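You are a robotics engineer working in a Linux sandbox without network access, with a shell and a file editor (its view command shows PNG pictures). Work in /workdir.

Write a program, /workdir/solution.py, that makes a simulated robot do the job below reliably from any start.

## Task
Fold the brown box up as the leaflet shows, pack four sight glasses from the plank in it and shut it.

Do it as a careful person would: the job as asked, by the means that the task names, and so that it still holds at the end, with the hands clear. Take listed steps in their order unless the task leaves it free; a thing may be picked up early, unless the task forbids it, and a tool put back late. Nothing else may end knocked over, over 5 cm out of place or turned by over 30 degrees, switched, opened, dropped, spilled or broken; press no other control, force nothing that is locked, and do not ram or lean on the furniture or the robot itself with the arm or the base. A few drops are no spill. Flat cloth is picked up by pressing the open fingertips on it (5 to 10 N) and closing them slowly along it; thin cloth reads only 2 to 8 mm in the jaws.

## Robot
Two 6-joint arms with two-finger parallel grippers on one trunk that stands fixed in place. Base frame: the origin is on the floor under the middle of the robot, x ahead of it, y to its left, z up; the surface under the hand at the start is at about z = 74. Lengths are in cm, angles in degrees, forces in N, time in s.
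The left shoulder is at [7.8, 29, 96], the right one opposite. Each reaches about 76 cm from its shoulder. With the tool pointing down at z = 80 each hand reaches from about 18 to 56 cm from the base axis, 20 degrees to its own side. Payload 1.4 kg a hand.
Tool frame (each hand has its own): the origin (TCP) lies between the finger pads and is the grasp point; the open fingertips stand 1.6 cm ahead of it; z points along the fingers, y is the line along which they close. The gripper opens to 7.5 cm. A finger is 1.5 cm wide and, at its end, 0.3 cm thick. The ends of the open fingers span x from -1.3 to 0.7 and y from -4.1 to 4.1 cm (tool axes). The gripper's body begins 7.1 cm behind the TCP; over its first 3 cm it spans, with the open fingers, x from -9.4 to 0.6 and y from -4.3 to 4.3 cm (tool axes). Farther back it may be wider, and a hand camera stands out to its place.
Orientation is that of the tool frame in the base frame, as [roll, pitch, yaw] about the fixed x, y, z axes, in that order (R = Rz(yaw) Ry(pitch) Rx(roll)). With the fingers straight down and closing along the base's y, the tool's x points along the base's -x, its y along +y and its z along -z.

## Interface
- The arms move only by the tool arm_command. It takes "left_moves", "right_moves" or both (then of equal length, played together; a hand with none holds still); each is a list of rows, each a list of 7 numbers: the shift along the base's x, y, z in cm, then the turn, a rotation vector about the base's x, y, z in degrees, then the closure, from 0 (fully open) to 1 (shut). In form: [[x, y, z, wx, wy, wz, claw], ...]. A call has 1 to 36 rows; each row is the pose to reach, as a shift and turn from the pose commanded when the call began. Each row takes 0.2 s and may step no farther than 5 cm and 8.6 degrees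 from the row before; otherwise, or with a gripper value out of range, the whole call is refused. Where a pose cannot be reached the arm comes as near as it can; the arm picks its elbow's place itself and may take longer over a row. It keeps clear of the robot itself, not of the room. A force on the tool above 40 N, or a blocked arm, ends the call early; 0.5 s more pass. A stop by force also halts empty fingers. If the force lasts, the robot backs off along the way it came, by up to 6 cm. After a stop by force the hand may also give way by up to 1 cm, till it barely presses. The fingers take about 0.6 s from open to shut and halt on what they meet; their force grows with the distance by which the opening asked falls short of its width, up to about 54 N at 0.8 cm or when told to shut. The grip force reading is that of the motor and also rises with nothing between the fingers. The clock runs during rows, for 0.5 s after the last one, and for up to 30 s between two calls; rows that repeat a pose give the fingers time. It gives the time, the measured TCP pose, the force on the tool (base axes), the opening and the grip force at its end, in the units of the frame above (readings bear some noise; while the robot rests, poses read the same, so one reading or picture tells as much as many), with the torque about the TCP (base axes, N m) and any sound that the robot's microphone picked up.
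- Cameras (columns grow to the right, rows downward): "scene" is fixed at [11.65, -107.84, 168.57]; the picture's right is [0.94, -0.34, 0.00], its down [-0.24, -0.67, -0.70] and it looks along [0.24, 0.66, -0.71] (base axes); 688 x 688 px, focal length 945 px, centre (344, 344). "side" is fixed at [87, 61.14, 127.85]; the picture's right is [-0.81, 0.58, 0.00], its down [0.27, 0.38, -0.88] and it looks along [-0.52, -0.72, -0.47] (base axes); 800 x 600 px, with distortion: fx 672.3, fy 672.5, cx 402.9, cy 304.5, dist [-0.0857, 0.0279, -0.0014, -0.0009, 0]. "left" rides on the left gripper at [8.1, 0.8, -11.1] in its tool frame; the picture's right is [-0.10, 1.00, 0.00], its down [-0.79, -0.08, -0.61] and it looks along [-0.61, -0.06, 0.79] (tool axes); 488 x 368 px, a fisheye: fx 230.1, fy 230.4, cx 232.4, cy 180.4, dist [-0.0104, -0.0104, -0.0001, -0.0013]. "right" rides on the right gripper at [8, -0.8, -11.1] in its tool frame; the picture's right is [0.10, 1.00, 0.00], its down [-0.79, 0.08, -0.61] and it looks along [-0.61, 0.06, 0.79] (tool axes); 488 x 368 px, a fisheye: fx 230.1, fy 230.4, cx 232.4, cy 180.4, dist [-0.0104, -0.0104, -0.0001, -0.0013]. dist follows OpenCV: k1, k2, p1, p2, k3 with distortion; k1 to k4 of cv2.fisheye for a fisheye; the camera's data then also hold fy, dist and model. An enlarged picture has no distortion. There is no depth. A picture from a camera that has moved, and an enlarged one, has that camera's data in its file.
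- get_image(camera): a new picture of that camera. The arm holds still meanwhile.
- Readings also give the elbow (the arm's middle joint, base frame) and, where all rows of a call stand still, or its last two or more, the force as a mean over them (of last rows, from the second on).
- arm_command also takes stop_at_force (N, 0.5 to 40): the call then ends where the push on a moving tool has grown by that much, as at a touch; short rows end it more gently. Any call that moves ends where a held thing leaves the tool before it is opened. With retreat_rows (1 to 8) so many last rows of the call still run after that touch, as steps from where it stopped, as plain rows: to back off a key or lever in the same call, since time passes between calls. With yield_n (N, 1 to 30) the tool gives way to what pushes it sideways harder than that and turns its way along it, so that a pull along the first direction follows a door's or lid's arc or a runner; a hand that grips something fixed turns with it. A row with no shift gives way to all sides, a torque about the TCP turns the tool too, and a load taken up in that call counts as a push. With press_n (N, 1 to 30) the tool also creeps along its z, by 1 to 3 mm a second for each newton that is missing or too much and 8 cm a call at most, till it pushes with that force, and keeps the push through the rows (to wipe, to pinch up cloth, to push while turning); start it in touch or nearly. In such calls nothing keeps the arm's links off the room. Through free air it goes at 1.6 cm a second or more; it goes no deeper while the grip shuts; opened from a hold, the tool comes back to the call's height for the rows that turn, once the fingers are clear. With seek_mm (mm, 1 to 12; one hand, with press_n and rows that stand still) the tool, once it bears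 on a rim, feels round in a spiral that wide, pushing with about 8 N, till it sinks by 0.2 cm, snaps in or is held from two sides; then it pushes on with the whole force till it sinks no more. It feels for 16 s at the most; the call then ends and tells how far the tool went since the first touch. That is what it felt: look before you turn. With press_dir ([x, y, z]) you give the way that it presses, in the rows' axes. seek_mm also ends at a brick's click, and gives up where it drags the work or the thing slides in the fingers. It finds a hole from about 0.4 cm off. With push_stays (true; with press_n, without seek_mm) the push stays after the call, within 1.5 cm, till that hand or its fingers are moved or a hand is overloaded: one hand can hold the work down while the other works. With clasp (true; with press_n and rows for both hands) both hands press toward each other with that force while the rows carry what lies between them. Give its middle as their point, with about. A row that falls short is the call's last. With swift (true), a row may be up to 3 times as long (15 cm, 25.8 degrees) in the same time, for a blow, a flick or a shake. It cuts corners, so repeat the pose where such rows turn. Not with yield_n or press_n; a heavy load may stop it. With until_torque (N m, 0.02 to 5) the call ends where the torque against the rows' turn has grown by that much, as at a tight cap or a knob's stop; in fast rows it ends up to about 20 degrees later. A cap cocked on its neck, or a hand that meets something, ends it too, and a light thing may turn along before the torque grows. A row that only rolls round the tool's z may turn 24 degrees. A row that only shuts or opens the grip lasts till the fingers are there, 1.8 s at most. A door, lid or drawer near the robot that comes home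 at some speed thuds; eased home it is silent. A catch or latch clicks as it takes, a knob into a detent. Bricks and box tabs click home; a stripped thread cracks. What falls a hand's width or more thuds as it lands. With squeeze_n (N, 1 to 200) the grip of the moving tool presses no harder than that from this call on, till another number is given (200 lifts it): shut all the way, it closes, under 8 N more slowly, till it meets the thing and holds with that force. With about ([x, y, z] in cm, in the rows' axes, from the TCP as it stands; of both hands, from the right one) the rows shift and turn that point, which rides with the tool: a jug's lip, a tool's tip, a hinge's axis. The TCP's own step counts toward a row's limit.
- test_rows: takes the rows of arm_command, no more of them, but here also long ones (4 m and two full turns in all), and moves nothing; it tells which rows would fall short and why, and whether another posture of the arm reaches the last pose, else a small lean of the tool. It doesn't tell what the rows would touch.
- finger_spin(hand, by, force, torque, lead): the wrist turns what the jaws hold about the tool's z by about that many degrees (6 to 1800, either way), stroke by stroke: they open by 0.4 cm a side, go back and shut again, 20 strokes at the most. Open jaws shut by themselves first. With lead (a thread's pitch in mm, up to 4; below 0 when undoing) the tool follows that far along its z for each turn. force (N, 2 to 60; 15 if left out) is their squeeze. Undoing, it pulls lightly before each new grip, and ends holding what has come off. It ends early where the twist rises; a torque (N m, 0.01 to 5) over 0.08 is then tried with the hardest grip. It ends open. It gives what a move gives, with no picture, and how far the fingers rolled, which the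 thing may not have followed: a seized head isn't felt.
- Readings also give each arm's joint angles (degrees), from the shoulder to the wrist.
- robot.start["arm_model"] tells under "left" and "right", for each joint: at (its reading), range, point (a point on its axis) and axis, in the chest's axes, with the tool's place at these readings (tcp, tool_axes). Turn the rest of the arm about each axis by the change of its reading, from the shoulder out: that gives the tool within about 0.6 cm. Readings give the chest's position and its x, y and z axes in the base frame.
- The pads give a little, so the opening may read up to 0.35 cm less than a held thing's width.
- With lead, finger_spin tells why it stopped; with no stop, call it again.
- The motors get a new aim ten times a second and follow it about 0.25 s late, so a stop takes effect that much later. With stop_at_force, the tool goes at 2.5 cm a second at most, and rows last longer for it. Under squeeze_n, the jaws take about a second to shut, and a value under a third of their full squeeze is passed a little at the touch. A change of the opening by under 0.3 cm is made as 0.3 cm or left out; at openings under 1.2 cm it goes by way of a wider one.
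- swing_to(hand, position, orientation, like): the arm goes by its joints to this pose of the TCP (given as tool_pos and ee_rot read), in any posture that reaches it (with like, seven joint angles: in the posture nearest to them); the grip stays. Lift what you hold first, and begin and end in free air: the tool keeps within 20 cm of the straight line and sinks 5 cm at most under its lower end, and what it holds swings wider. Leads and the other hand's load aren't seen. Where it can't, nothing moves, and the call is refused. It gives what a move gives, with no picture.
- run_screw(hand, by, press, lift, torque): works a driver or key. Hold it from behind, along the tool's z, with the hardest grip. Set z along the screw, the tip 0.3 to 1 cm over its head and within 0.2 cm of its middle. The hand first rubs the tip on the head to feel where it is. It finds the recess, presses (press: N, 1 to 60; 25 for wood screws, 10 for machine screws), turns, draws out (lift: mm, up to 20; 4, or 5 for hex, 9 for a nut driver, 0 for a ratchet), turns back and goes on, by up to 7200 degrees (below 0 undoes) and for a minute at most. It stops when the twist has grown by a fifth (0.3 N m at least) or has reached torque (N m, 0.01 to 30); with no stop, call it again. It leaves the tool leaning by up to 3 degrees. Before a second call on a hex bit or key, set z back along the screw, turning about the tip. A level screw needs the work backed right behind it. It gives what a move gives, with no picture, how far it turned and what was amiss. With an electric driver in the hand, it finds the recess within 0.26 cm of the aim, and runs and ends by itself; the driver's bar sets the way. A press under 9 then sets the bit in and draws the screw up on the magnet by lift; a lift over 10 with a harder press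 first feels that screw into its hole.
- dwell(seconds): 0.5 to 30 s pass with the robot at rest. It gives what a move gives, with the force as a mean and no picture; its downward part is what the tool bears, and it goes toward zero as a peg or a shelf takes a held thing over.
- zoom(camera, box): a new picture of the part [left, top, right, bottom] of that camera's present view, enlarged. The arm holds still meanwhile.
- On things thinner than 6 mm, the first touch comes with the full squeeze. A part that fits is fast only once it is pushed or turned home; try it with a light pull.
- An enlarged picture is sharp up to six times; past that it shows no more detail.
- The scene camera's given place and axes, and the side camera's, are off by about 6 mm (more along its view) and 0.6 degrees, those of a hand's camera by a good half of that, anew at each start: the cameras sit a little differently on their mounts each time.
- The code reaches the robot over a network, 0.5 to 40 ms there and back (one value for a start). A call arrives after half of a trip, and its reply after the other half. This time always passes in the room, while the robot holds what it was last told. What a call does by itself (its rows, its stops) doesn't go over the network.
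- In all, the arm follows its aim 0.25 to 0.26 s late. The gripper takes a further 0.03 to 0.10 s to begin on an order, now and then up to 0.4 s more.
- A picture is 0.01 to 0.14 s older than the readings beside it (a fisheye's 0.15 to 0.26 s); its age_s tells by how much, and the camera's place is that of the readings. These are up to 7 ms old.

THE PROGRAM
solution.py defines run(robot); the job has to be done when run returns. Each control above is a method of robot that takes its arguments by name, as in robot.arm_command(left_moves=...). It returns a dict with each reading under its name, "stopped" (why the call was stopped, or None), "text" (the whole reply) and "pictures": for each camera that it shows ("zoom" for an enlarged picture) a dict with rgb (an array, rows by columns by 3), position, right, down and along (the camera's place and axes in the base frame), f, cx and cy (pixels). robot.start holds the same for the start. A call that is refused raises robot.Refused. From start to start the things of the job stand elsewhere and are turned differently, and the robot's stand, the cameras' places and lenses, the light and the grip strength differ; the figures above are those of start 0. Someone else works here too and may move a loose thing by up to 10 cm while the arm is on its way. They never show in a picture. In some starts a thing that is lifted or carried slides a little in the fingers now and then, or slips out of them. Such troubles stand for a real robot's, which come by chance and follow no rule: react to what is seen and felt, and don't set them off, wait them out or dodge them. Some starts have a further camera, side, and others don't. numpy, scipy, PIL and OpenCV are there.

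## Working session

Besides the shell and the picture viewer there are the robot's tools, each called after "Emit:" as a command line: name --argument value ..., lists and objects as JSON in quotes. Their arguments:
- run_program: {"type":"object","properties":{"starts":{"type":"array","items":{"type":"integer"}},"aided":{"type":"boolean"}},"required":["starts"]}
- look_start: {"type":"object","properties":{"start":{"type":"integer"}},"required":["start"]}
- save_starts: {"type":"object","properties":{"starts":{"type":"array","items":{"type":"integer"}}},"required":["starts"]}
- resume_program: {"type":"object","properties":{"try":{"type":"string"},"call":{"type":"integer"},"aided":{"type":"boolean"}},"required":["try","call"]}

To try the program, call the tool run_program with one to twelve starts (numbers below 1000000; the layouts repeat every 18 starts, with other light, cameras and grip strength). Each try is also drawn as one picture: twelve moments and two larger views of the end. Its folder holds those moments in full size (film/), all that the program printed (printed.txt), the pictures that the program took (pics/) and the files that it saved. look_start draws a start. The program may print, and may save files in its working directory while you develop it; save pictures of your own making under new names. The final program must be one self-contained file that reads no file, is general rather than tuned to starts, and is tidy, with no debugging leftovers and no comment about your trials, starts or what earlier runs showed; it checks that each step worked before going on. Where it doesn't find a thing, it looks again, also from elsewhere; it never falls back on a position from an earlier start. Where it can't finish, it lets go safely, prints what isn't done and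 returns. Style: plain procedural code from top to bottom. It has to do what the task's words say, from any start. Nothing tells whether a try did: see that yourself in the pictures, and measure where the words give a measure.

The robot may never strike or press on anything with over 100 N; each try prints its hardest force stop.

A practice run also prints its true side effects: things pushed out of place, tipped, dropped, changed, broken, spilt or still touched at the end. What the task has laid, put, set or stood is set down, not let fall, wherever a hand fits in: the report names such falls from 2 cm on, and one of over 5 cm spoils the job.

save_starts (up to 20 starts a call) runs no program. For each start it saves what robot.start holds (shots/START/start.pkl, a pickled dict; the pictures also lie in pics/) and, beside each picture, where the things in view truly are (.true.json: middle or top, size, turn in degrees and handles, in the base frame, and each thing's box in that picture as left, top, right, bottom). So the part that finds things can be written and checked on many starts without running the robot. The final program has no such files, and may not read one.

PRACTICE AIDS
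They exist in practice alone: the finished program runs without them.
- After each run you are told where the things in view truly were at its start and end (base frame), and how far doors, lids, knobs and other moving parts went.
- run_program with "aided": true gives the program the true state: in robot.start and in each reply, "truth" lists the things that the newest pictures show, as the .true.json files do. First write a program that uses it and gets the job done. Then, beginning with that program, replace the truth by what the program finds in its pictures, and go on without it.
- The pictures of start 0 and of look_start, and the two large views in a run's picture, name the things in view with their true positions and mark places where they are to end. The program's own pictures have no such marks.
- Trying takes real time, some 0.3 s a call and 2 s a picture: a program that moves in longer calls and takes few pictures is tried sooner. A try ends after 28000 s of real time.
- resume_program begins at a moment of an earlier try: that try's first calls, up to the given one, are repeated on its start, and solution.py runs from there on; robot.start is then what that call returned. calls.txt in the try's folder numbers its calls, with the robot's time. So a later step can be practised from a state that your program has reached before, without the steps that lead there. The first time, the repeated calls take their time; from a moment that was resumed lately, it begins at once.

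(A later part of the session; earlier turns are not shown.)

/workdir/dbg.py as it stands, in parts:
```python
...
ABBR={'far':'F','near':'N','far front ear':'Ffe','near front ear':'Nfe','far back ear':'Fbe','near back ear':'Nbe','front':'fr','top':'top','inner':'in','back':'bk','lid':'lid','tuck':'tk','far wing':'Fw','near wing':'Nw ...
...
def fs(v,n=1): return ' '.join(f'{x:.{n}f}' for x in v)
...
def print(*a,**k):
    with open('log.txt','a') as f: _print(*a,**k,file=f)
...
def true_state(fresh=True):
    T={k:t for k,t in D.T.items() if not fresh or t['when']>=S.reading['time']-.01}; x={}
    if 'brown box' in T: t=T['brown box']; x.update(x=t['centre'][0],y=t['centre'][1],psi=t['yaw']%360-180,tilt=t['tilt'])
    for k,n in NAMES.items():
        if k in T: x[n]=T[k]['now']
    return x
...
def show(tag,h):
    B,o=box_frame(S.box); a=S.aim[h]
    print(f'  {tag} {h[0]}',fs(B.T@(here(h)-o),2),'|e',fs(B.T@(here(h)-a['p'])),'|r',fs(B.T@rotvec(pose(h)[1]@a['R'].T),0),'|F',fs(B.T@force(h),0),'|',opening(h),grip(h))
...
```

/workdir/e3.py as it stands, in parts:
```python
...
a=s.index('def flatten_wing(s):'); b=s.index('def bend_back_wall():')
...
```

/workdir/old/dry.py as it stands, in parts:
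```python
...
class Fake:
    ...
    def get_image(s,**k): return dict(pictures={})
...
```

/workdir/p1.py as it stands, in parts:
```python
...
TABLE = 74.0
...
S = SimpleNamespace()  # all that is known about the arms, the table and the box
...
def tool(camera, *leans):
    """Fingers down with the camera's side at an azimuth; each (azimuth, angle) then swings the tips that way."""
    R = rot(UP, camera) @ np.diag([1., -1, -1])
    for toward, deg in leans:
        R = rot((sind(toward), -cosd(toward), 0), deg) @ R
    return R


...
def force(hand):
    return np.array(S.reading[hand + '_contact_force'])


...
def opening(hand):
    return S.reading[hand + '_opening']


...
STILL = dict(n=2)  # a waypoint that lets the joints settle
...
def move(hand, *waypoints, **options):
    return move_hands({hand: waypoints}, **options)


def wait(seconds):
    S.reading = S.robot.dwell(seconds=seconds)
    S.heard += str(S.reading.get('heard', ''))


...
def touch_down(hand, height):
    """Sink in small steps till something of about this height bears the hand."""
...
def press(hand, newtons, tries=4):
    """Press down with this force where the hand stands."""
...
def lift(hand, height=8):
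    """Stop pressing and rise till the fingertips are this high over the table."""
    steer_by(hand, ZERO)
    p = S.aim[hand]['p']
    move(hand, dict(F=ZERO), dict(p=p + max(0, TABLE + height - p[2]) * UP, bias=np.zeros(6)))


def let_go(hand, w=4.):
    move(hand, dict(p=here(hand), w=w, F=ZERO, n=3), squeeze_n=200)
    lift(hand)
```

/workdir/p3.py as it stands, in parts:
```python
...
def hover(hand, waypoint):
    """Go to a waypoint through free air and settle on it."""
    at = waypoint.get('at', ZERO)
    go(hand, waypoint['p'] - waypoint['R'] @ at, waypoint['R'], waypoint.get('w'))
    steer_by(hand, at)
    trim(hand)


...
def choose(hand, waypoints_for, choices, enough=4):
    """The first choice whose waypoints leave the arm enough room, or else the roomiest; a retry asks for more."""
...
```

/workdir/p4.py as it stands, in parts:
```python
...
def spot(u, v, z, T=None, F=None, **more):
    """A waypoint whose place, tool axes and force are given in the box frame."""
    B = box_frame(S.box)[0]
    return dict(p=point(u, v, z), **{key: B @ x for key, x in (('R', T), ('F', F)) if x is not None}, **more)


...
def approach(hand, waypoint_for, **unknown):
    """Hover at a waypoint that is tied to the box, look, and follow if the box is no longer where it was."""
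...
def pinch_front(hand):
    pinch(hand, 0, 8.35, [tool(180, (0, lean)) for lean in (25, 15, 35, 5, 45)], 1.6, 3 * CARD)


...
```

```bash
cd /workdir; cat runs/109_start76/log.txt | cut -c1-200; tail -16 runs/109_start76/trace.txt | cut -c1-170 | sed 's/| r .*//' ; ls runs/109_start76/pics | grep png | tr '\n' ' '; python - <<'E'
import cv2,numpy as np,glob
P=sorted(glob.glob('runs/109_start76/pics/*_side.png'))
im=cv2.imread(P[-3]); im2=cv2.imread(P[-1])
cv2.imwrite('view/a.png',np.hstack([im,im2]))
E
```

```text
== see approach:1012 #816 t1077 box 39.6 -15.8 -2 (e -0.29 0.79 0.6) Fbe 86(76) top 79(86)
-0.00 -0.81 -0.59
  touch l 0.06 6.46 4.02 |e 0.1 -0.3 1.0 |r -1 -1 -0 |F -2 2 6 | 0.0 44.6
== sunk #831 t1092
== sunk #832 t1092 box 39.6 -15.8 -2 (e -0.29 0.79 0.6)
   l 0.12 6.67 3.53 |e 0.2 0.0 -0.1 |r 0 -1 0 |F -0 1 18 | 0.0 44.7
== lifted #834 t1093 box 39.6 -15.8 -2 (e -0.29 0.79 0.6)
-- sink_tabs() done #834 t1093 cpu 1
== later #836 t1114 box 39.6 -15.8 -2 (e -0.29 0.79 0.6)
-- wait(20); peek("later") done #836 t1114 cpu 0
821 arm_command sink_tabs:1413 touch_down:336 l 40.0 -7.8 79.8 F -2 1 2 w 0.0 g 45.5 
822 arm_command sink_tabs:1413 touch_down:336 l 40.1 -7.8 79.7 F 0 0 2 w 0.0 g 45.9 
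823 arm_command sink_tabs:1413 touch_down:336 l 40.0 -7.9 79.4 F -0 -0 2 w 0.0 g 44.7 
824 arm_command sink_tabs:1413 touch_down:336 l 40.0 -7.8 79.1 F -3 1 1 w 0.0 g 45.2 
825 arm_command sink_tabs:1413 touch_down:336 l 40.1 -7.8 79.0 F -2 1 4 w 0.0 g 46.2 
826 arm_command sink_tabs:1413 touch_down:336 l 40.1 -7.9 79.0 F -2 1 4 w 0.0 g 44.9 
827 arm_command sink_tabs:1413 touch_down:336 l 40.1 -7.9 78.9 F -1 1 4 w 0.0 g 45.2 
828 arm_command sink_tabs:1413 touch_down:336 l 40.0 -8.0 78.9 F -2 2 6 w 0.0 g 44.6 
829 arm_command sink_tabs:1415 press:345 l 40.0 -7.8 78.6 F 2 -3 13 w 0.0 g 45.3 
830 arm_command sink_tabs:1415 press:350 l 40.1 -7.8 78.5 F 0 -0 20 w 0.0 g 45.3 
831 dwell sink_tabs:1416 wait:314 l 40.1 -7.8 78.5 F -0 1 18 w 0.0 g 44.7 
832 get_image sink_tabs:1417 peek:1930 
833 arm_command sink_tabs:1418 lift:371 l 39.8 -7.7 82.0 F -0 -0 -0 w 0.0 g 45.1 
834 get_image sink_tabs:1419 peek:1930 
835 dwell wait:314 l 39.5 -7.5 82.1 F 1 -2 -2 w 0.0 g 45.5 
836 get_image peek:1930 
869_left.png 870_right.png 887_side.png 889_side.png 891_side.png 
```

View /workdir/view/a.png

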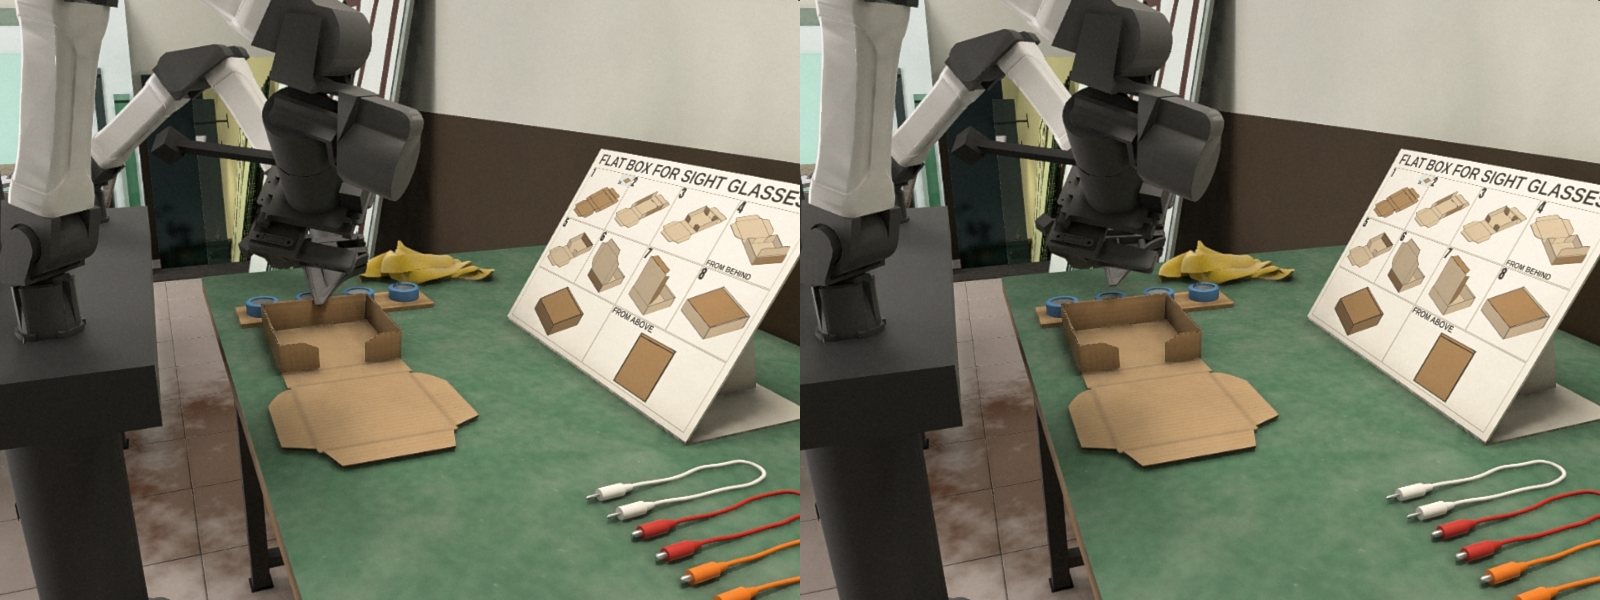

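```bash
cd /workdir && cat > x5.py <<'E'
def ang(tag):
    S.robot.get_image(camera='side'); x=true_state(False)
    print(tag,*[f"{ABBR[k]} {x.get(k,0):.1f}" for k in ('front','top','inner','far','near','far front ear','near front ear')],'tilt',x.get('tilt'),'| L',fs(force('left'),0),opening('left'),'R',fs(force('right'),0))
def exp1():
    T=tool(180,(270,40))
    approach('left',lambda: spot(0,7,8,T,w=0.))
    move('left',spot(0,7,4.8),STILL,step=1.5); touch_down('left',TABLE+4.2)
    for n in (20,27,33):
        press('left',n,2); show('',"left"); ang(f'slant {n}')
    wait(5); ang('5 s')
    lift('left'); ang('lifted')
def exp2():
    pinch_front('left'); ang('pinched')
    u,v=6.0,7.8
    T = choose('right', lambda T: [spot(u, v, z, T, w=0) for z in (4.3, 7)],[tool(270, (90, lean), (180, side)) for side, lean in product((10, 18, 24), (2, 10, 18, 26))])
    hover('right', spot(u, v, 7, T, w=0.)); move('right', spot(u, v, 5.4)); touch_down('right', TABLE + 4.8)
    press('right',25); show('','right'); ang('right 25')
    for sq in (200,30,12,5):
        move('left', dict(w=1.8, n=3)); ang('open')
        move('left', dict(w=0., n=6), squeeze_n=sq); ang(f'sq {sq}')
    move('left', dict(w=2.5, n=3)); press('right',32); ang('right 32')
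    lift('right'); let_go('left'); ang('end')
E
./mk.py -r 105_start76@809 -x x5.py 'exp1()' 'exp2()'
```

```text
runs/105_start76/cp0809_make_front.pkl 1069.4
```

Emit:
resume_program --try "105_start76" --call 809 --aided true

```text
start 76: the program ran to its end; ended at 1116 s after 46 calls; force stops 0; side effects: sg box front is still touched; sg box inner is still touched; picture: runs/110_start76/film.png
truly, at the start (base frame, cm): brown box middle [43.4, -29.4, 74.1], turned -161.0 degrees; sight glass middle [48.7, -0.7, 75.8], turned 79.0 degrees; brown box inside top [43.4, -29.6, 74.3], turned -161.0 degrees; sight glass middle [32.7, -0.4, 75.8], turned -1.0 degrees; sight glass middle [40.7, -0.6, 75.8], turned 39.0 degrees; sight glass middle [56.7, -0.9, 75.8], turned 119.0 degrees; brown box right side middle [33.6, -32.8, 74.1], turned to 0.0 degrees (shut 90.0, open 0.0); brown box right front ear middle [30.0, -22.4, 74.1], turned to -0.0 degrees (shut 90.0, open 0.0); brown box front wall middle [39.8, -19.2, 74.1], turned to -0.0 degrees (shut 90.0, open 0.0); brown box wall top middle [39.0, -16.8, 74.1], turned to -0.0 degrees (shut 90.0, open 0.0); brown box right back ear middle [37.2, -42.9, 74.1], turned to 0.0 degrees (shut 90.0, open 0.0); brown box inner wall middle [38.2, -14.5, 74.1], turned to 0.0 degrees (shut 90.0, open 0.0); brown box back wall middle [46.9, -39.6, 74.1], turned to -0.0 degrees (shut 90.0, open 0.0); brown box left side middle [53.1, -26.0, 74.1], turned to 0.0 degrees (shut 90.0, open 0.0); brown box left front ear middle [49.4, -15.6, 74.1], turned to -0.0 degrees (shut 90.0, open 0.0); brown box right lid wing middle [41.6, -52.7, 74.1], turned to 0.0 degrees (shut 90.0, open 0.0)
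truly, at the end (base frame, cm): brown box middle [39.5, -15.5, 74.2], turned 179.0 degrees; sight glass middle [48.7, -0.7, 75.8], turned 79.0 degrees; brown box inside top [39.5, -15.7, 74.3], turned 179.0 degrees; sight glass middle [32.7, -0.4, 75.8], turned -1.0 degrees; sight glass middle [40.7, -0.5, 75.8], turned 39.0 degrees; sight glass middle [56.7, -0.9, 75.8], turned 119.0 degrees; brown box front wall middle [39.7, -6.8, 76.4], turned to 89.4 degrees (shut 90.0, open 0.0); brown box inner wall middle [39.6, -7.5, 76.3], turned to 88.4 degrees (shut 90.0, open 0.0); brown box wall top middle [39.6, -7.2, 78.5], turned to 92.3 degrees (shut 90.0, open 0.0); brown box right front ear middle [34.2, -7.1, 76.3], turned to 89.5 degrees (shut 90.0, open 0.0); brown box left front ear middle [45.1, -7.3, 76.3], turned to 89.5 degrees (shut 90.0, open 0.0); plank middle [44.7, -0.6, 74.4], turned -91.0 degrees; brown box right side middle [31.3, -15.3, 76.3], turned to 89.7 degrees (shut 90.0, open 0.0); brown box left side middle [47.6, -15.7, 76.3], turned to 89.7 degrees (shut 90.0, open 0.0); brown box right back ear middle [33.6, -23.8, 76.3], turned to 88.2 degrees (shut 90.0, open 0.0); brown box left back ear middle [45.0, -24.1, 76.3], turned to 86.1 degrees (shut 90.0, open 0.0)
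truly, parts that move: brown box right side turns from 90 (shut) to 0 (open) degrees: 0 at the start, 0 to 89.7 on the way, 89.7 at the end; brown box right front ear turns from 90 (shut) to 0 (open) degrees: -0 at the start, -0 to 89.5 on the way, 89.5 at the end; brown box front wall turns from 90 (shut) to 0 (open) degrees: -0 at the start, -0 to 90.6 on the way, 89.4 at the end; brown box wall top turns from 90 (shut) to 0 (open) degrees: -0 at the start, -0 to 93.8 on the way, 92.3 at the end; brown box right back ear turns from 90 (shut) to 0 (open) degrees: 0 at the start, 0 to 88.3 on the way, 88.2 at the end; brown box inner wall turns from 90 (shut) to 0 (open) degrees: 0 at the start, 0 to 99.6 on the way, 88.4 at the end; brown box back wall turns from 90 (shut) to 0 (open) degrees: -0 at the start, -0 to 2.3 on the way, 2.3 at the end; brown box left side turns from 90 (shut) to 0 (open) degrees: 0 at the start, 0 to 89.7 on the way, 89.7 at the end
TROUBLE there is no free way for the right hand
```

```bash
cd /workdir; cut -c1-200 $(ls -d runs/1[1-9]*_start76 | tail -1)/log.txt
```

```text
== see approach:1012 #815 t1076 box 39.6 -15.8 -2 (e -0.32 0.79 0.7) Fbe 86(76) top 79(86)
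   l 0.20 6.81 2.78 |e -0.2 0.2 -0.3 |r 1 -0 -0 |F 2 -1 20 | 0.0 44.7
slant 20 fr 89.9 top 79.3 in 99.6 F 88.7 N 88.7 Ffe 89.6 Nfe 90.2 tilt 0 | L 2 -1 20 0.0 R -0 -0 0
   l 0.21 6.90 2.57 |e -0.0 0.1 -0.1 |r 0 -1 -0 |F 1 -1 24 | 0.0 45.0
slant 27 fr 90.5 top 81.4 in 99.1 F 88.8 N 88.8 Ffe 90.0 Nfe 90.2 tilt 0 | L 1 -1 24 0.0 R -0 0 0
   l 0.03 7.02 1.80 |e 0.0 -0.0 -0.2 |r 1 -0 -0 |F -1 1 33 | 0.0 44.9
slant 33 fr 90.6 top 90.3 in 90.4 F 89.2 N 89.2 Ffe 90.0 Nfe 90.2 tilt 0 | L -1 1 33 0.0 R -0 0 -0
5 s fr 90.6 top 93.8 in 86.8 F 89.7 N 89.7 Ffe 90.0 Nfe 90.2 tilt 0 | L -2 -1 32 0.0 R -0 -0 1
lifted fr 89.3 top 92.1 in 86.9 F 89.7 N 89.7 Ffe 89.5 Nfe 90.2 tilt 0 | L 0 -1 -1 0.0 R 0 1 -0
-- exp1() done #843 t1102 cpu 1
== see approach:1012 #848 t1107 box 39.5 -15.6 -1 (e -0.04 0.88 -0.1) Fbe 86(76) top 92(86) in 87(94)
  pinch l -0.06 8.47 1.57 |e -0.1 0.1 -0.0 |r 0 0 0 |F 3 -4 0 | 0.87 58.8
pinched fr 89.4 top 92.3 in 88.4 F 89.7 N 89.7 Ffe 89.5 Nfe 89.5 tilt 0 | L 3 -4 0 0.87 R 0 -1 -1
TROUBLE there is no free way for the right hand ['exp2:1986', 'hover:782', 'go:771']
== end #855 t1114 box 39.5 -15.5 -1 (e -0.04 0.78 -0.1)
```

```bash
cd /workdir && cat p5.py && cat mk.py && ls
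```

```text
# ------------------------------------------------------------------------------------------- the ears and the front

EARS = {'far back ear': (1, -1), 'near back ear': (-1, -1), 'near front ear': (-1, 1), 'far front ear': (1, 1)}
EAR_IN = 66  # the least angle of an ear that has gone in


def sweep_ear(hand, name):
    """Swing an ear in with the pad of an open finger, which lifts it a little where it has to pass onto the base."""
    (s, end), w = EARS[name], 3.6
    angles = np.linspace(min(0, S.box[name]), 155 + 5 * end, 11)

    def waypoint(T, angle, up=0, off=0):
        normal = np.array([s * cosd(angle), end * sind(angle), 0])
        behind = off + 1.2 * abs(sind(angle)) + .7 * max(0, -cosd(angle))
        u, v, _ = 4.1 * np.array([-s * sind(angle), end * cosd(angle), 0]) + behind * normal
        z, push = np.interp(angle, (45, 105, 150), (1.2, 2, 1.3)), np.interp(angle, (0, 15, 155), (0, 1.5, 4))
        at = finger_toward(T, s * EX, w)
        z += max(0, 2 * T[2] @ at - .3)  # the other finger has to clear the base
        return spot(s * 8.55 + u, end * 8.33 + v, z + up, T, push * normal, w=w, at=at)

    T = choose(hand, lambda T: [waypoint(T, angle, up, 1.5 * (angle <= 0)) for angle in angles[::5] for up in (0, 5.7)],
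               [tool(90 * end - yaw, (-90 * end, lean), (90 + 90 * s, side))
                for side, yaw, lean in product((8, -4, -15), (0, 10, -10, 20), (33, 40, 26))], 3)
    print(['T', name[:8], fs(T[2, 1:], 2)])  # dev
    hover(hand, waypoint(T, angles[0], 5.7, 1.7))
    move(hand, waypoint(T, angles[0], 0, 1.9), *(waypoint(T, angle) for angle in angles), dict(n=4), step=1)
    show('ear', hand), peek('bent')  # dev
    move(hand, waypoint(T, 110), waypoint(T, 95, 5.7), step=2)
    S.box[name] = 85.


def turn_ears_in():
    """One hand holds a side wall while the other swings in the ears that are still out."""
    out = [name for name in EARS if S.box[name] < EAR_IN]
    if not out:
        return
    for hand, s, v, names in (('right', -1, 6, ('far back ear', 'near back ear')),
                              ('left', -1, -4.5, ('near front ear',)), ('left', 1, -4.5, ('far front ear',))):
        if set(names) & set(out):
            shift_box(max(39.5, S.edge + 9), -17, -3)
            stand_by(hand)
            pinch_side(OTHER[hand], s, v, 83, (36, 29, 42, 20))
            for name in names:
                if name in out:
                    sweep_ear(hand, name)
            stand_by(hand)
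            let_go(OTHER[hand])
    take_stock(*EARS)
    if min(S.box[name] for name in EARS) < EAR_IN:
        raise Trouble('an ear has not gone in')


# The way of the inner fingertip as it rolls the inner wall: v and z, the tool's lean, its opening, the force along v
# and z. A wall that has been rolled before gives sooner than the front wall, so the outer finger props that up.
FIRST_ROLL = ((6.9, 7.7, 38, 4.4, 3, 2), (5.5, 6.5, 30, 5.2, 2, 3), (5, 4.9, 22, 5.1, 1, 5), (5, 3.4, 12, 4.3, 1, 5),
              (5.5, 2.1, 3, 3.4, 1, 5), (6.3, 1.4, 0, 2.4, 1, 4))
LATER_ROLL = ((4.9, 5.4, 30, 4.6, 5, 1), (5, 3.7, 15, 4, 3, 4), *FIRST_ROLL[-2:])


def inner_wall_angle():
    return S.box['front'] + S.box['top'] + S.box['inner']


def roll_front():
    """Stand the front wall up with the left hand, and roll the inner wall over and down between the side walls."""
    hand, u = 'left', -4

    def waypoint(v, z, lean=45, w=0., Fv=0, Fz=0):
        return spot(u, v, z, tool(180, (0, side), (270, lean)), (0, Fv, Fz), w=w, at=-w / 2 * EY)

    def arc(angle, radius, push):
        c, s = cosd(angle), sind(angle)
        return dict(waypoint(8.65 + radius * c, radius * s, 45, 0, push * s, -push * c), n=3)

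    def push_on(way, behind, most):
        if not move(hand, way, step=.7, turn=4) or (here(hand) - way['p']) @ behind > most:
            show('lag', hand), peek('lag')  # dev
            move(hand, dict(p=here(hand) + 2 * (behind + UP), F=ZERO), spot(u, 18, 10))
            raise Trouble('the front wall does not give way')
        print(f"{(here(hand) - way['p']) @ behind:.1f}", end=' ')  # dev
        if S.retries: peek('on')  # dev

    shift_box(max(39.5, S.edge + 9), -17, -3)
    pinch_side('right', 1, -4, 83)
    side = choose(hand, lambda side: [spot(u, v, z, tool(180, (0, side), (270, lean)), w=0.)
                                      for v, z, lean in ((20.5, 3.9, 45), (8.3, 1.4, 0))], (34, 28, 22), 2)
    flat = dict(S.box)
    held_down = dict(p=S.aim['right']['p'], R=rot(vector(1, 0, 0), -4) @ S.aim['right']['R'], F=9 * UP, n=3)
    if inner_wall_angle() < 85:  # the box is tipped back so that a finger gets under the inner wall
        hover(hand, waypoint(21.5, 10))
        move('right', *carried('right', [tipped_back(flat, 18)]), turn=3)
        S.box = flat
        move(hand, waypoint(20.5, 3.9))
        trim(hand)
        move(hand, waypoint(15, 3.5), step=1)
        move_hands({hand: [arc(angle, 7, 2) for angle in (34, 44, 54)], 'right': [held_down]})
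        raising, rolling = (arc(66, 7.1, 3), arc(78, 7.3, 3), arc(90, 7.5, 3)), FIRST_ROLL
    else:
        hover(hand, waypoint(12, 10.5, 45, 5.2))
        move_hands({hand: [waypoint(12, 6.3, 45, 5.2)], 'right': [held_down]})
        trim(hand)
        raising, rolling = (waypoint(7.4, 6.3, 45, 5.2, 2), waypoint(5.2, 6.9, 45, 5.2, 5)), LATER_ROLL
    for way in raising:
        push_on(way, vector(0, 1, 0), 1.2)
    move('right', dict(p=held_down['p'] - vector(.2, 0, 0), R=rot(vector(0, 1, 0), -8) @ held_down['R']))
    trim(hand, 1)
    peek('90'), show('', hand), show('', 'right')  # dev
    S.box.update(front=48., top=44., inner=52.)  # as the walls spring back if they are let go
    for way in rolling:
        push_on(waypoint(*way), UP, 2.3)
    move(hand, spot(u, 8.3, 1.4, F=ZERO, w=0., at=ZERO, n=5), dict(n=3), squeeze_n=200)
    peek('shut'), show('', hand)  # dev
    for _ in range(2):
        if opening(hand) > 1.2 and here(hand)[2] < TABLE + 2.7:  # the tabs drag on the base: squeeze lower down
            move(hand, dict(p=np.r_[here(hand)[:2], TABLE + 1], w=opening(hand) + 1.2, n=3), STILL, dict(w=0., n=7))
            peek('again'), show('', hand)  # dev
    if not holds(hand, 3 * CARD) or here(hand)[2] > TABLE + 3 or norm((here(hand) - S.aim[hand]['p'])[:2]) > 1.8:
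        raise Trouble('the inner wall has not rolled over the ears')
    if D.force and not S.retries: raise Trouble('forced')  # dev
    let_go('right')
    S.box.update({name: 90. for name in EARS if 'front' in name}, front=90., top=75., inner=105., far=88., near=88.)


def tabs_home():
    return S.heard.count('click') >= 2


def see_tray_flat():
    """Look at the tray in the left hand, and turn it back onto the table if it hangs tilted."""
    try:
        see()
    except Trouble:
        see(dict(z=.7, pitch=4))
        move('left', dict(R=rot(vector(1, 0, 0), S.box['pitch']) @ S.aim['left']['R']), STILL)
        S.box.update(z=0., pitch=0.)
        see()


def click_tabs():
    """Press the front wall's ridge down while the left hand squeezes the inner wall's tabs into their slots."""
    stand_by('right')
    move('left', *carried('left', [free_place(max(39.5, S.edge + 10), -14, -5)]), step=1.5, turn=4)
    trim('left')
    for u, v, newtons in ((6.5, 7.9, 19), (6.6, 8.3, 25), (6.4, 7.7, 28)):
        see_tray_flat()
        T = choose('right', lambda T: [spot(u, v, z, T, w=0) for z in (4.3, 7)],
                   [tool(270, (90, lean), (180, side)) for side, lean in product((10, 18, 24), (2, 10, 18, 26))])
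        hover('right', spot(u, v, 7, T, w=0.))
        move('right', spot(u, v, 5.4))
        touch_down('right', TABLE + 4.8)
        press('right', newtons)
        for squeeze in (15, 40, 40):
            if not tabs_home():
                move('left', dict(w=1.6, n=3))
                move('left', dict(w=0., n=6), squeeze_n=squeeze)
                peek(f'sq {squeeze}'), show('', 'right')  # dev
        if tabs_home():
            move('left', dict(w=2.5, n=3))
            press('right', 23, 2)
            wait(4)
            peek('sunk'), show('', 'right')  # dev
        lift('right')
        stand_by('right')
        if tabs_home():
            return let_go('left')
    raise Trouble('the tabs of the inner wall have not clicked home')


def sink_tabs():
    """Lay the backs of the shut fingers aslant on the ridge's inner edge and press the tabs fully into their slots."""
    T = choose('left', lambda T: [spot(0, 6.8, z, T, w=0.) for z in (3.5, 8)],
               [tool(180, (0, side), (270, lean)) for lean in (54, 48) for side in (0, 12, 24)])
    approach('left', lambda: spot(0, 6.8, 8, T, w=0.))
    move('left', spot(0, 6.8, 5.2), STILL, step=1.5)
    touch_down('left', TABLE + 4.3)
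    print(fs(T[:, 2], 2)), show('touch', 'left')  # dev
    press('left', 20, 1)
    wait(3)
    peek('sunk', False), peek('sunk'), show('', 'left')  # dev
    lift('left')
    peek('lifted')  # dev


def make_front():
    if not tabs_home():
        if S.retries and inner_wall_angle() < 40:  # an ear has stood in the front wall's way
            S.box.update({name: min(S.box[name], EAR_IN - 1) for name in EARS if 'front' in name})
            turn_ears_in()
        roll_front()
        click_tabs()
    S.box.update({name: 90. for name in EARS if 'front' in name}, front=90., top=86., inner=94., far=89., near=89.)


# ------------------------------------------------------------------------------------- the lid's wings and its tuck

FLAPS = {  # where the fingertips take a flap in the flat drawing, how far it is rolled, the tool's camera and heading
    'far wing': (10, -25.35, 120, ((180, 90), (165, 75))),
    'near wing': (-10, -25.35, 120, ((0, 90), (345, 75), (155, 65), (140, 50))),
    'tuck': (0, -30.85, 112, ((145, 55), (135, 45)))}
CREASED, UPRIGHT = 30, 84  # the least angles that the tuck and the wings are to keep
PROPPED = dict(x=1, y=1, z=.7, psi=3, pitch=3, roll=3, back=3, lid=2)


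def propped(stance):
    """The box frame for a stance: the place x, y, z of the front wall's foot, then psi and pitch."""
    B = rot(UP, stance[..., 3]) @ rot(EX, -stance[..., 4])
    return B, stance[..., :3] + TABLE * UP - 8.8 * B[..., 1]


def at_flap(name, T, angle, back=0, **more):
    """A waypoint that takes a flap by its faces, or stands back from that."""
    R, t = panel_frames(dict(S.box, **{name: angle}))[name]
    return dict(p=t + R @ ([*FLAPS[name][:2], CARD / 2] - back * T[:, 2]), R=R @ T, **more)


def best_stance(name):
    """The stance of the tray in the left hand, and the right tool's turn, that leave most room to roll a flap."""
    (B0, origin0), most = box_frame(S.box), FLAPS[name][2]
    card = (in_room(S.box, RIM[::12], RIM_PANEL[::12]) - origin0) @ B0

    def merit(stances, T):
        B, origin = propped(stances)
        rooms = []
        for hand, waypoints in (('left', [S.aim['left']]), ('right', [at_flap(name, T, *x) for x in (
                (0, 5.5), (0, 0), (most / 2, 0), (.75 * most, 0), (most, 0), (60, 5.5))])):
            p, R = tip_poses(waypoints)
            q = motors_for(hand, origin[:, None] + (p - origin0) @ B0 @ np.swapaxes(B, 1, 2), B[:, None] @ B0.T @ R)
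            rooms.append(reach_room(hand, q).min(1))
            if hand == 'left':
                body = balls(hand, q[:, 0], 1)[:, 16:, 2] - BALL_RADIUS[16:]
                rooms.append(3 * (body.min(1) - TABLE - 2.5))
        points = origin[:, None] + card @ np.swapaxes(B, 1, 2)
        beside = np.where(points[..., 2] < TABLE + 4, clearance(points), S.edge + 38 - points[..., 0])
        rooms += [4 * (beside.min(1) - .5), 1.5 * shelf_gap(points).min(1)]
        return np.min(rooms, 0)

    chance, found = np.random.default_rng(0), []
    for (camera, heading), z in product(FLAPS[name][3], (.3, 5.5)):
        T = tool(camera, (heading, 90))
        low, high = np.array([(34, -20, z, -65, 22), (54, 2 + z, z, 10, 55)])
        stances = chance.uniform(low, high, (500, 5))
        for scatter in (.08, .04, .02):
            best = stances[np.argsort(-merit(stances, T))[:8]]
            stances = np.clip(best + scatter * (high - low) * chance.normal(size=(20, 8, 5)), low, high).reshape(-1, 5)
        room = merit(best[:1], T)[0]
        found.append((min(room, 4.5) - z / 2.5 + room / 50, best[0], T, room))
    print(name, max(found, key=lambda f: f[0])[3].round(1), max(found, key=lambda f: f[0])[1].round(0), max(found, key=lambda f: f[0])[2][:, 0].round(1))  # dev
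    return max(found, key=lambda f: f[0])[1:3]


def take_stance(stance):
    """Move the tray in the left hand to a stance, with the lid well off the table on the way."""
    now = np.array([*point(0, 8.8, 0) - TABLE * UP, S.box['psi'], S.box['pitch']])
    up, over = now.copy(), stance.copy()
    up[2] = over[2] = max(now[2], stance[2], .6)
    up[4], over[4] = max(now[4], 22), max(stance[4], 22)
    move('left', *carried('left', [frame_numbers(*propped(x)) for x in (up, over, stance)]), step=2.5, turn=6)
    trim('left')


def crease_flap(name):
    """Take a flap of the raised lid by its faces and roll it about its crease."""
    hand, most = 'right', FLAPS[name][2]
    park(hand)
    stance, T = best_stance(name)
    take_stance(stance)
    watch(hand, at_flap(name, T, 0)['p'], range(180, 300, 20), (35, 50, 20), (22, 28))
    if not holds('left', 3 * CARD):
        raise Trouble('the box has slipped out of the fingers')
    see(PROPPED, cameras=(*HANDS, 'scene'))
    hover(hand, at_flap(name, T, 0, 5.5, w=7.))
    move(hand, at_flap(name, T, 0), step=1.5)
    trim(hand)
    move(hand, dict(w=0., n=7), squeeze_n=25)
    show(name, hand)  # dev
    move(hand, *(at_flap(name, T, angle) for angle in np.linspace(0, most, 9)[1:]), turn=6)
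    rolled_over = holds(hand, CARD)
    peek('rolled')  # dev
    move(hand, *(at_flap(name, T, angle) for angle in (97, 79, 61)))
    move(hand, dict(w=2.5, n=3), at_flap(name, T, 61, 5.5))
    S.box[name] = 56. * rolled_over


def crease_lid(names):
    """The left hand props the tray on its front edge, lid up, where the right hand can roll the lid's flaps."""
    place = free_place(max(38, S.edge + 11), -12, -8)
    pinch_front('left')
    try:
        for name in names * 2:
            if S.box[name] < CREASED:
                crease_flap(name)
    finally:
        park('right')
        if holds('left', 3 * CARD):
            foot = [place['x'], place['y'], 0] + 8.8 * rot(UP, place['psi'])[:, 1]
            take_stance(np.array([*foot, place['psi'], 0]))
        S.box.update(z=0., pitch=0., roll=0., back=0., lid=0.)
        let_go('left')
    stand_by('left')


def flatten_wing(s):
    """Come at a creased wing from outside and press it over flat on the lid."""
    hand, newtons = 'right', 21
    way = rolled(s, 6, OPEN)
    move(hand, dict(way, p=point(s * 5, -22, 4.5), w=OPEN), STILL)
    trim(hand, 1)
    move(hand, dict(p=point(s * 5, -22, 1.4)), STILL, step=1.5)
    land(hand, point(s * 3.3, -22, CARD), way['R'], way['at'], 1)
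    press(hand, newtons)
    for i, (w, roll) in enumerate(((6.4, 19), (5.3, 30), (4.1, 36), (3.2, 36), (2.6, 31), (2.1, 19), (2, 5))):
        F = keep_pressing(hand, newtons) + vector(3 * s * (i == 0), 0, 0)
        if not move(hand, rolled(s, roll, w, w=w, F=F, n=2), squeeze_n=30):
            break
    wait(1.5)
    peek('held')  # dev
    move(hand, rolled(s, 30, 3, w=3., F=8 * UP, n=2), rolled(s, 30, OPEN, w=OPEN, n=4),
         dict(p=S.aim[hand]['p'] + 7 * UP, F=ZERO), squeeze_n=200)


def stand_wing(s):
    """Press a wing over till a look from above shows that it springs back no farther than upright."""
    name = SIDES[s] + ' wing'
    for _ in range(4):
        stand_over(s, -22, spread={name: 15})
        views = look('right')
        S.box[name] = max(np.arange(12., 97, 6), key=lambda x: cover(views, dict(S.box, **{name: x})) + 2 * x)
        peek('wing', False)  # dev
        if S.box[name] >= UPRIGHT - 3 * S.retries:
            return
        if S.box[name] < CREASED:
            break
        flatten_wing(s)
        S.box[name] = 95.
    raise Trouble(f'the {name} of the lid has sprung back')


def fold_lid_flaps():
    flat = [name for name in FLAPS if S.box[name] < CREASED]
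    if flat:
        crease_lid(flat)
    for s in (-1, 1):
        stand_wing(s)
    take_stock('tuck')
    if S.box['tuck'] < CREASED - 3 * S.retries:
        raise Trouble('the tuck of the lid has sprung back')
    S.box.update({'far wing': 95., 'near wing': 95., 'tuck': 55.})


def bend_back_wall():
    """Tip the tray back over its back wall, which stays raised a little afterwards."""
    if S.box['back'] < 15:
        pinch_front('right')
        flat = dict(S.box)
        for _ in range(3):
            move('right', *carried('right', [tipped_back(flat, angle) for angle in (27, 54, 80)]), turn=6)
            peek('pitched'), show('', 'right')  # dev
            jammed = opening('right') > 1.15  # on an ear, which slips in as the wall lies down again
            move('right', *carried('right', [tipped_back(flat, angle) for angle in (54, 27, 0)]), turn=7)
            if not jammed:
                break
        let_go('right')
        S.box['back'] = 24.
        take_stock('back')
    if S.box['back'] < 15:
        raise Trouble('the back wall has sprung back')
#!/usr/bin/env python3
"""mk.py [-r checkpoint] [-x extra.py] step step ...   |   mk.py final"""
import pickle,sys,glob,base64,zlib,os
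os.chdir('/workdir'); a=sys.argv[1:]
src=''.join(open(f).read() for f in sorted(glob.glob('p[1-9].py')))
if a!=['final']:
    res={}; extra=''
    while a and a[0] in ('-r','-x'):
        if a[0]=='-r':
            run,call=a[1].split('@'); call=int(call); f=max(g for g in glob.glob(f'runs/{run}/cp*') if int(g.split('/cp')[1][:4])<=call); s,d=pickle.load(open(f,'rb'))
            if int(f.split('/cp')[1][:4])<call:
                o=pickle.load(open(f'runs/{run}/look{call:04d}.pkl','rb')); s['box']=o['box']; s.update(o.get('state',{'retake':1})); d.update(calls=call,T=o['T'])
            when=float(next(l for l in open(f'runs/{run}/calls.txt') if l.split()[0]==str(call)).split()[1]); print(f,when); res[when]=base64.b64encode(zlib.compress(pickle.dumps((s,d)))).decode()
        else: extra+=open(a[1]).read()
        a=a[2:]
    src+=open('dbg.py').read()+extra+f'DEV={a!r}\nRESUME={res!r}\n'
if a==['final']: src=''.join(l for l in src.splitlines(True) if not l.rstrip().endswith('# dev'))
compile(src,'solution.py','exec'); open('solution.py','w').write(src)
all.sh
c1.py
c10.py
c11.py
c2.py
c3.py
c4.py
c5.py
c6.py
c7.py
c8.py
c9.py
cal.pkl
crop.py
dbg.py
dd.sh
dry.py
dry_extra.py
dry_extra2.py
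e.py
e1.py
e2.py
e3.py
ed.py
flex.pkl
kin.py
l.sh
lg.py
log.pkl
log2.pkl
mk.py
mont.py
old
p1.py
p2.py
p3.py
p4.py
p5.py
p6.py
p7.py
pics
rect.py
rp.py
runs
shots
sm.py
solution.py
start0
t.py
view
ws.py
x1.py
x2.py
x3.py
x4.py
x5.py
y1.py
y2.py
z1.py
z10.py
z11.py
z12.py
z13.py
z14.py
z15.py
z16.py
z17.py
z18.py
z19.py
z2.py
z20.py
z21.py
z22.py
z23.py
z24.py
z25.py
z26.py
z27.py
z28.py
z3.py
z4.py
z5.py
z6.py
z7.py
z8.py
z9.py
```

```bash
cd /workdir && cp old/final_v17.py solution.py && cat x5.py && grep -n "def press" -A22 p2.py p3.py p1.py | head -80 && grep -n "def touch_down" -A22 p*.py && grep -n "def approach" -A25 p*.py && grep -n "def lift" -A8 p*.py && grep -n "def keep_pressing" -A12 p*.py
```

```text
def ang(tag):
    S.robot.get_image(camera='side'); x=true_state(False)
    print(tag,*[f"{ABBR[k]} {x.get(k,0):.1f}" for k in ('front','top','inner','far','near','far front ear','near front ear')],'tilt',x.get('tilt'),'| L',fs(force('left'),0),opening('left'),'R',fs(force('right'),0))
def exp1():
    T=tool(180,(270,40))
    approach('left',lambda: spot(0,7,8,T,w=0.))
    move('left',spot(0,7,4.8),STILL,step=1.5); touch_down('left',TABLE+4.2)
    for n in (20,27,33):
        press('left',n,2); show('',"left"); ang(f'slant {n}')
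    wait(5); ang('5 s')
    lift('left'); ang('lifted')
def exp2():
    pinch_front('left'); ang('pinched')
    u,v=6.0,7.8
    T = choose('right', lambda T: [spot(u, v, z, T, w=0) for z in (4.3, 7)],[tool(270, (90, lean), (180, side)) for side, lean in product((10, 18, 24), (2, 10, 18, 26))])
    hover('right', spot(u, v, 7, T, w=0.)); move('right', spot(u, v, 5.4)); touch_down('right', TABLE + 4.8)
    press('right',25); show('','right'); ang('right 25')
    for sq in (200,30,12,5):
        move('left', dict(w=1.8, n=3)); ang('open')
        move('left', dict(w=0., n=6), squeeze_n=sq); ang(f'sq {sq}')
    move('left', dict(w=2.5, n=3)); press('right',32); ang('right 32')
    lift('right'); let_go('left'); ang('end')
p1.py:343:def press(hand, newtons, tries=4):
p1.py-344-    """Press down with this force where the hand stands."""
p1.py-345-    move(hand, dict(p=here(hand), F=newtons * UP, n=3))
p1.py-346-    for _ in range(tries):
p1.py-347-        missing = newtons * UP - force(hand)
p1.py-348-        if norm(missing) < 2.5:
p1.py-349-            return
p1.py-350-        move(hand, dict(p=here(hand), F=S.aim[hand]['F'] + .6 * missing, n=2))
p1.py-351-
p1.py-352-
p1.py-353-def keep_pressing(hand, newtons):
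p1.py-354-    """The force to ask for next so that the hand goes on pressing down this hard."""
p1.py-355-    return S.aim[hand]['F'] + .7 * (newtons - force(hand)[2]) * UP
p1.py-356-
p1.py-357-
p1.py-358-def land(hand, p, R, at=ZERO, high=4):
p1.py-359-    """Set a point of the open hand down on p."""
p1.py-360-    move(hand, dict(p=p + high * UP, R=R, w=OPEN, F=ZERO, at=at), STILL)
p1.py-361-    trim(hand, 1)
p1.py-362-    move(hand, dict(p=p + .8 * UP), STILL, step=1.5)
p1.py-363-    trim(hand, 2)
p1.py-364-    touch_down(hand, p[2])
p1.py-365-
p1.py:332:def touch_down(hand, height):
p1.py-333-    """Sink in small steps till something of about this height bears the hand."""
p1.py-334-    before = force(hand)[2]
p1.py-335-    for _ in range(14):
p1.py-336-        move(hand, dict(p=S.aim[hand]['p'] - .2 * UP))
p1.py-337-        z = here(hand)[2]
p1.py-338-        if force(hand)[2] - before > (4 if z < height + .3 else 9) and z - S.aim[hand]['p'][2] > .05:
p1.py-339-            return
p1.py-340-    raise Trouble('the hand found nothing to bear on')
p1.py-341-
p1.py-342-
p1.py-343-def press(hand, newtons, tries=4):
p1.py-344-    """Press down with this force where the hand stands."""
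p1.py-345-    move(hand, dict(p=here(hand), F=newtons * UP, n=3))
p1.py-346-    for _ in range(tries):
p1.py-347-        missing = newtons * UP - force(hand)
p1.py-348-        if norm(missing) < 2.5:
p1.py-349-            return
p1.py-350-        move(hand, dict(p=here(hand), F=S.aim[hand]['F'] + .6 * missing, n=2))
p1.py-351-
p1.py-352-
p1.py-353-def keep_pressing(hand, newtons):
p1.py-354-    """The force to ask for next so that the hand goes on pressing down this hard."""
p4.py:21:def approach(hand, waypoint_for, **unknown):
p4.py-22-    """Hover at a waypoint that is tied to the box, look, and follow if the box is no longer where it was."""
p4.py-23-    for _ in range(4):
p4.py-24-        waypoint = waypoint_for()
p4.py-25-        hover(hand, waypoint)
p4.py-26-        see(**unknown)
p4.py-27-        if norm(waypoint_for()['p'] - waypoint['p']) < 2:
p4.py-28-            return
p4.py-29-    raise Trouble('the box does not stay where it is')
p4.py-30-
p4.py-31-
p4.py-32-def pinch(hand, u, v, turns, z, thickness):
p4.py-33-    """Take hold of a wall from above, in the first of these turns of the tool that suits the arm."""
p4.py-34-    T = choose(hand, lambda T: [spot(u, v, height, T, w=4.5) for height in (z, 8)], turns)
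p4.py-35-    for _ in range(3):
p4.py-36-        approach(hand, lambda: spot(u, v, 8, T, w=4.5))
p4.py-37-        move(hand, spot(u, v, 7, T), spot(u, v, z), STILL, step=2)
p4.py-38-        trim(hand)
p4.py-39-        move(hand, dict(w=0, n=7), squeeze_n=200)
p4.py-40-        if grip(hand) < 30:
p4.py-41-            move(hand, dict(w=opening(hand) + 1.2, n=3), dict(w=0, n=5))
p4.py-42-        show('pinch', hand)  # dev
p4.py-43-        if holds(hand, thickness):
p4.py-44-            return
p4.py-45-        let_go(hand)
p4.py-46-    raise Trouble('the fingers do not get hold of the wall')
p1.py:367:def lift(hand, height=8):
p1.py-368-    """Stop pressing and rise till the fingertips are this high over the table."""
p1.py-369-    steer_by(hand, ZERO)
p1.py-370-    p = S.aim[hand]['p']
p1.py-371-    move(hand, dict(F=ZERO), dict(p=p + max(0, TABLE + height - p[2]) * UP, bias=np.zeros(6)))
p1.py-372-
p1.py-373-
p1.py-374-def let_go(hand, w=4.):
p1.py-375-    move(hand, dict(p=here(hand), w=w, F=ZERO, n=3), squeeze_n=200)
p1.py:353:def keep_pressing(hand, newtons):
p1.py-354-    """The force to ask for next so that the hand goes on pressing down this hard."""
p1.py-355-    return S.aim[hand]['F'] + .7 * (newtons - force(hand)[2]) * UP
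p1.py-356-
p1.py-357-
p1.py-358-def land(hand, p, R, at=ZERO, high=4):
p1.py-359-    """Set a point of the open hand down on p."""
p1.py-360-    move(hand, dict(p=p + high * UP, R=R, w=OPEN, F=ZERO, at=at), STILL)
p1.py-361-    trim(hand, 1)
p1.py-362-    move(hand, dict(p=p + .8 * UP), STILL, step=1.5)
p1.py-363-    trim(hand, 2)
p1.py-364-    touch_down(hand, p[2])
p1.py-365-
```

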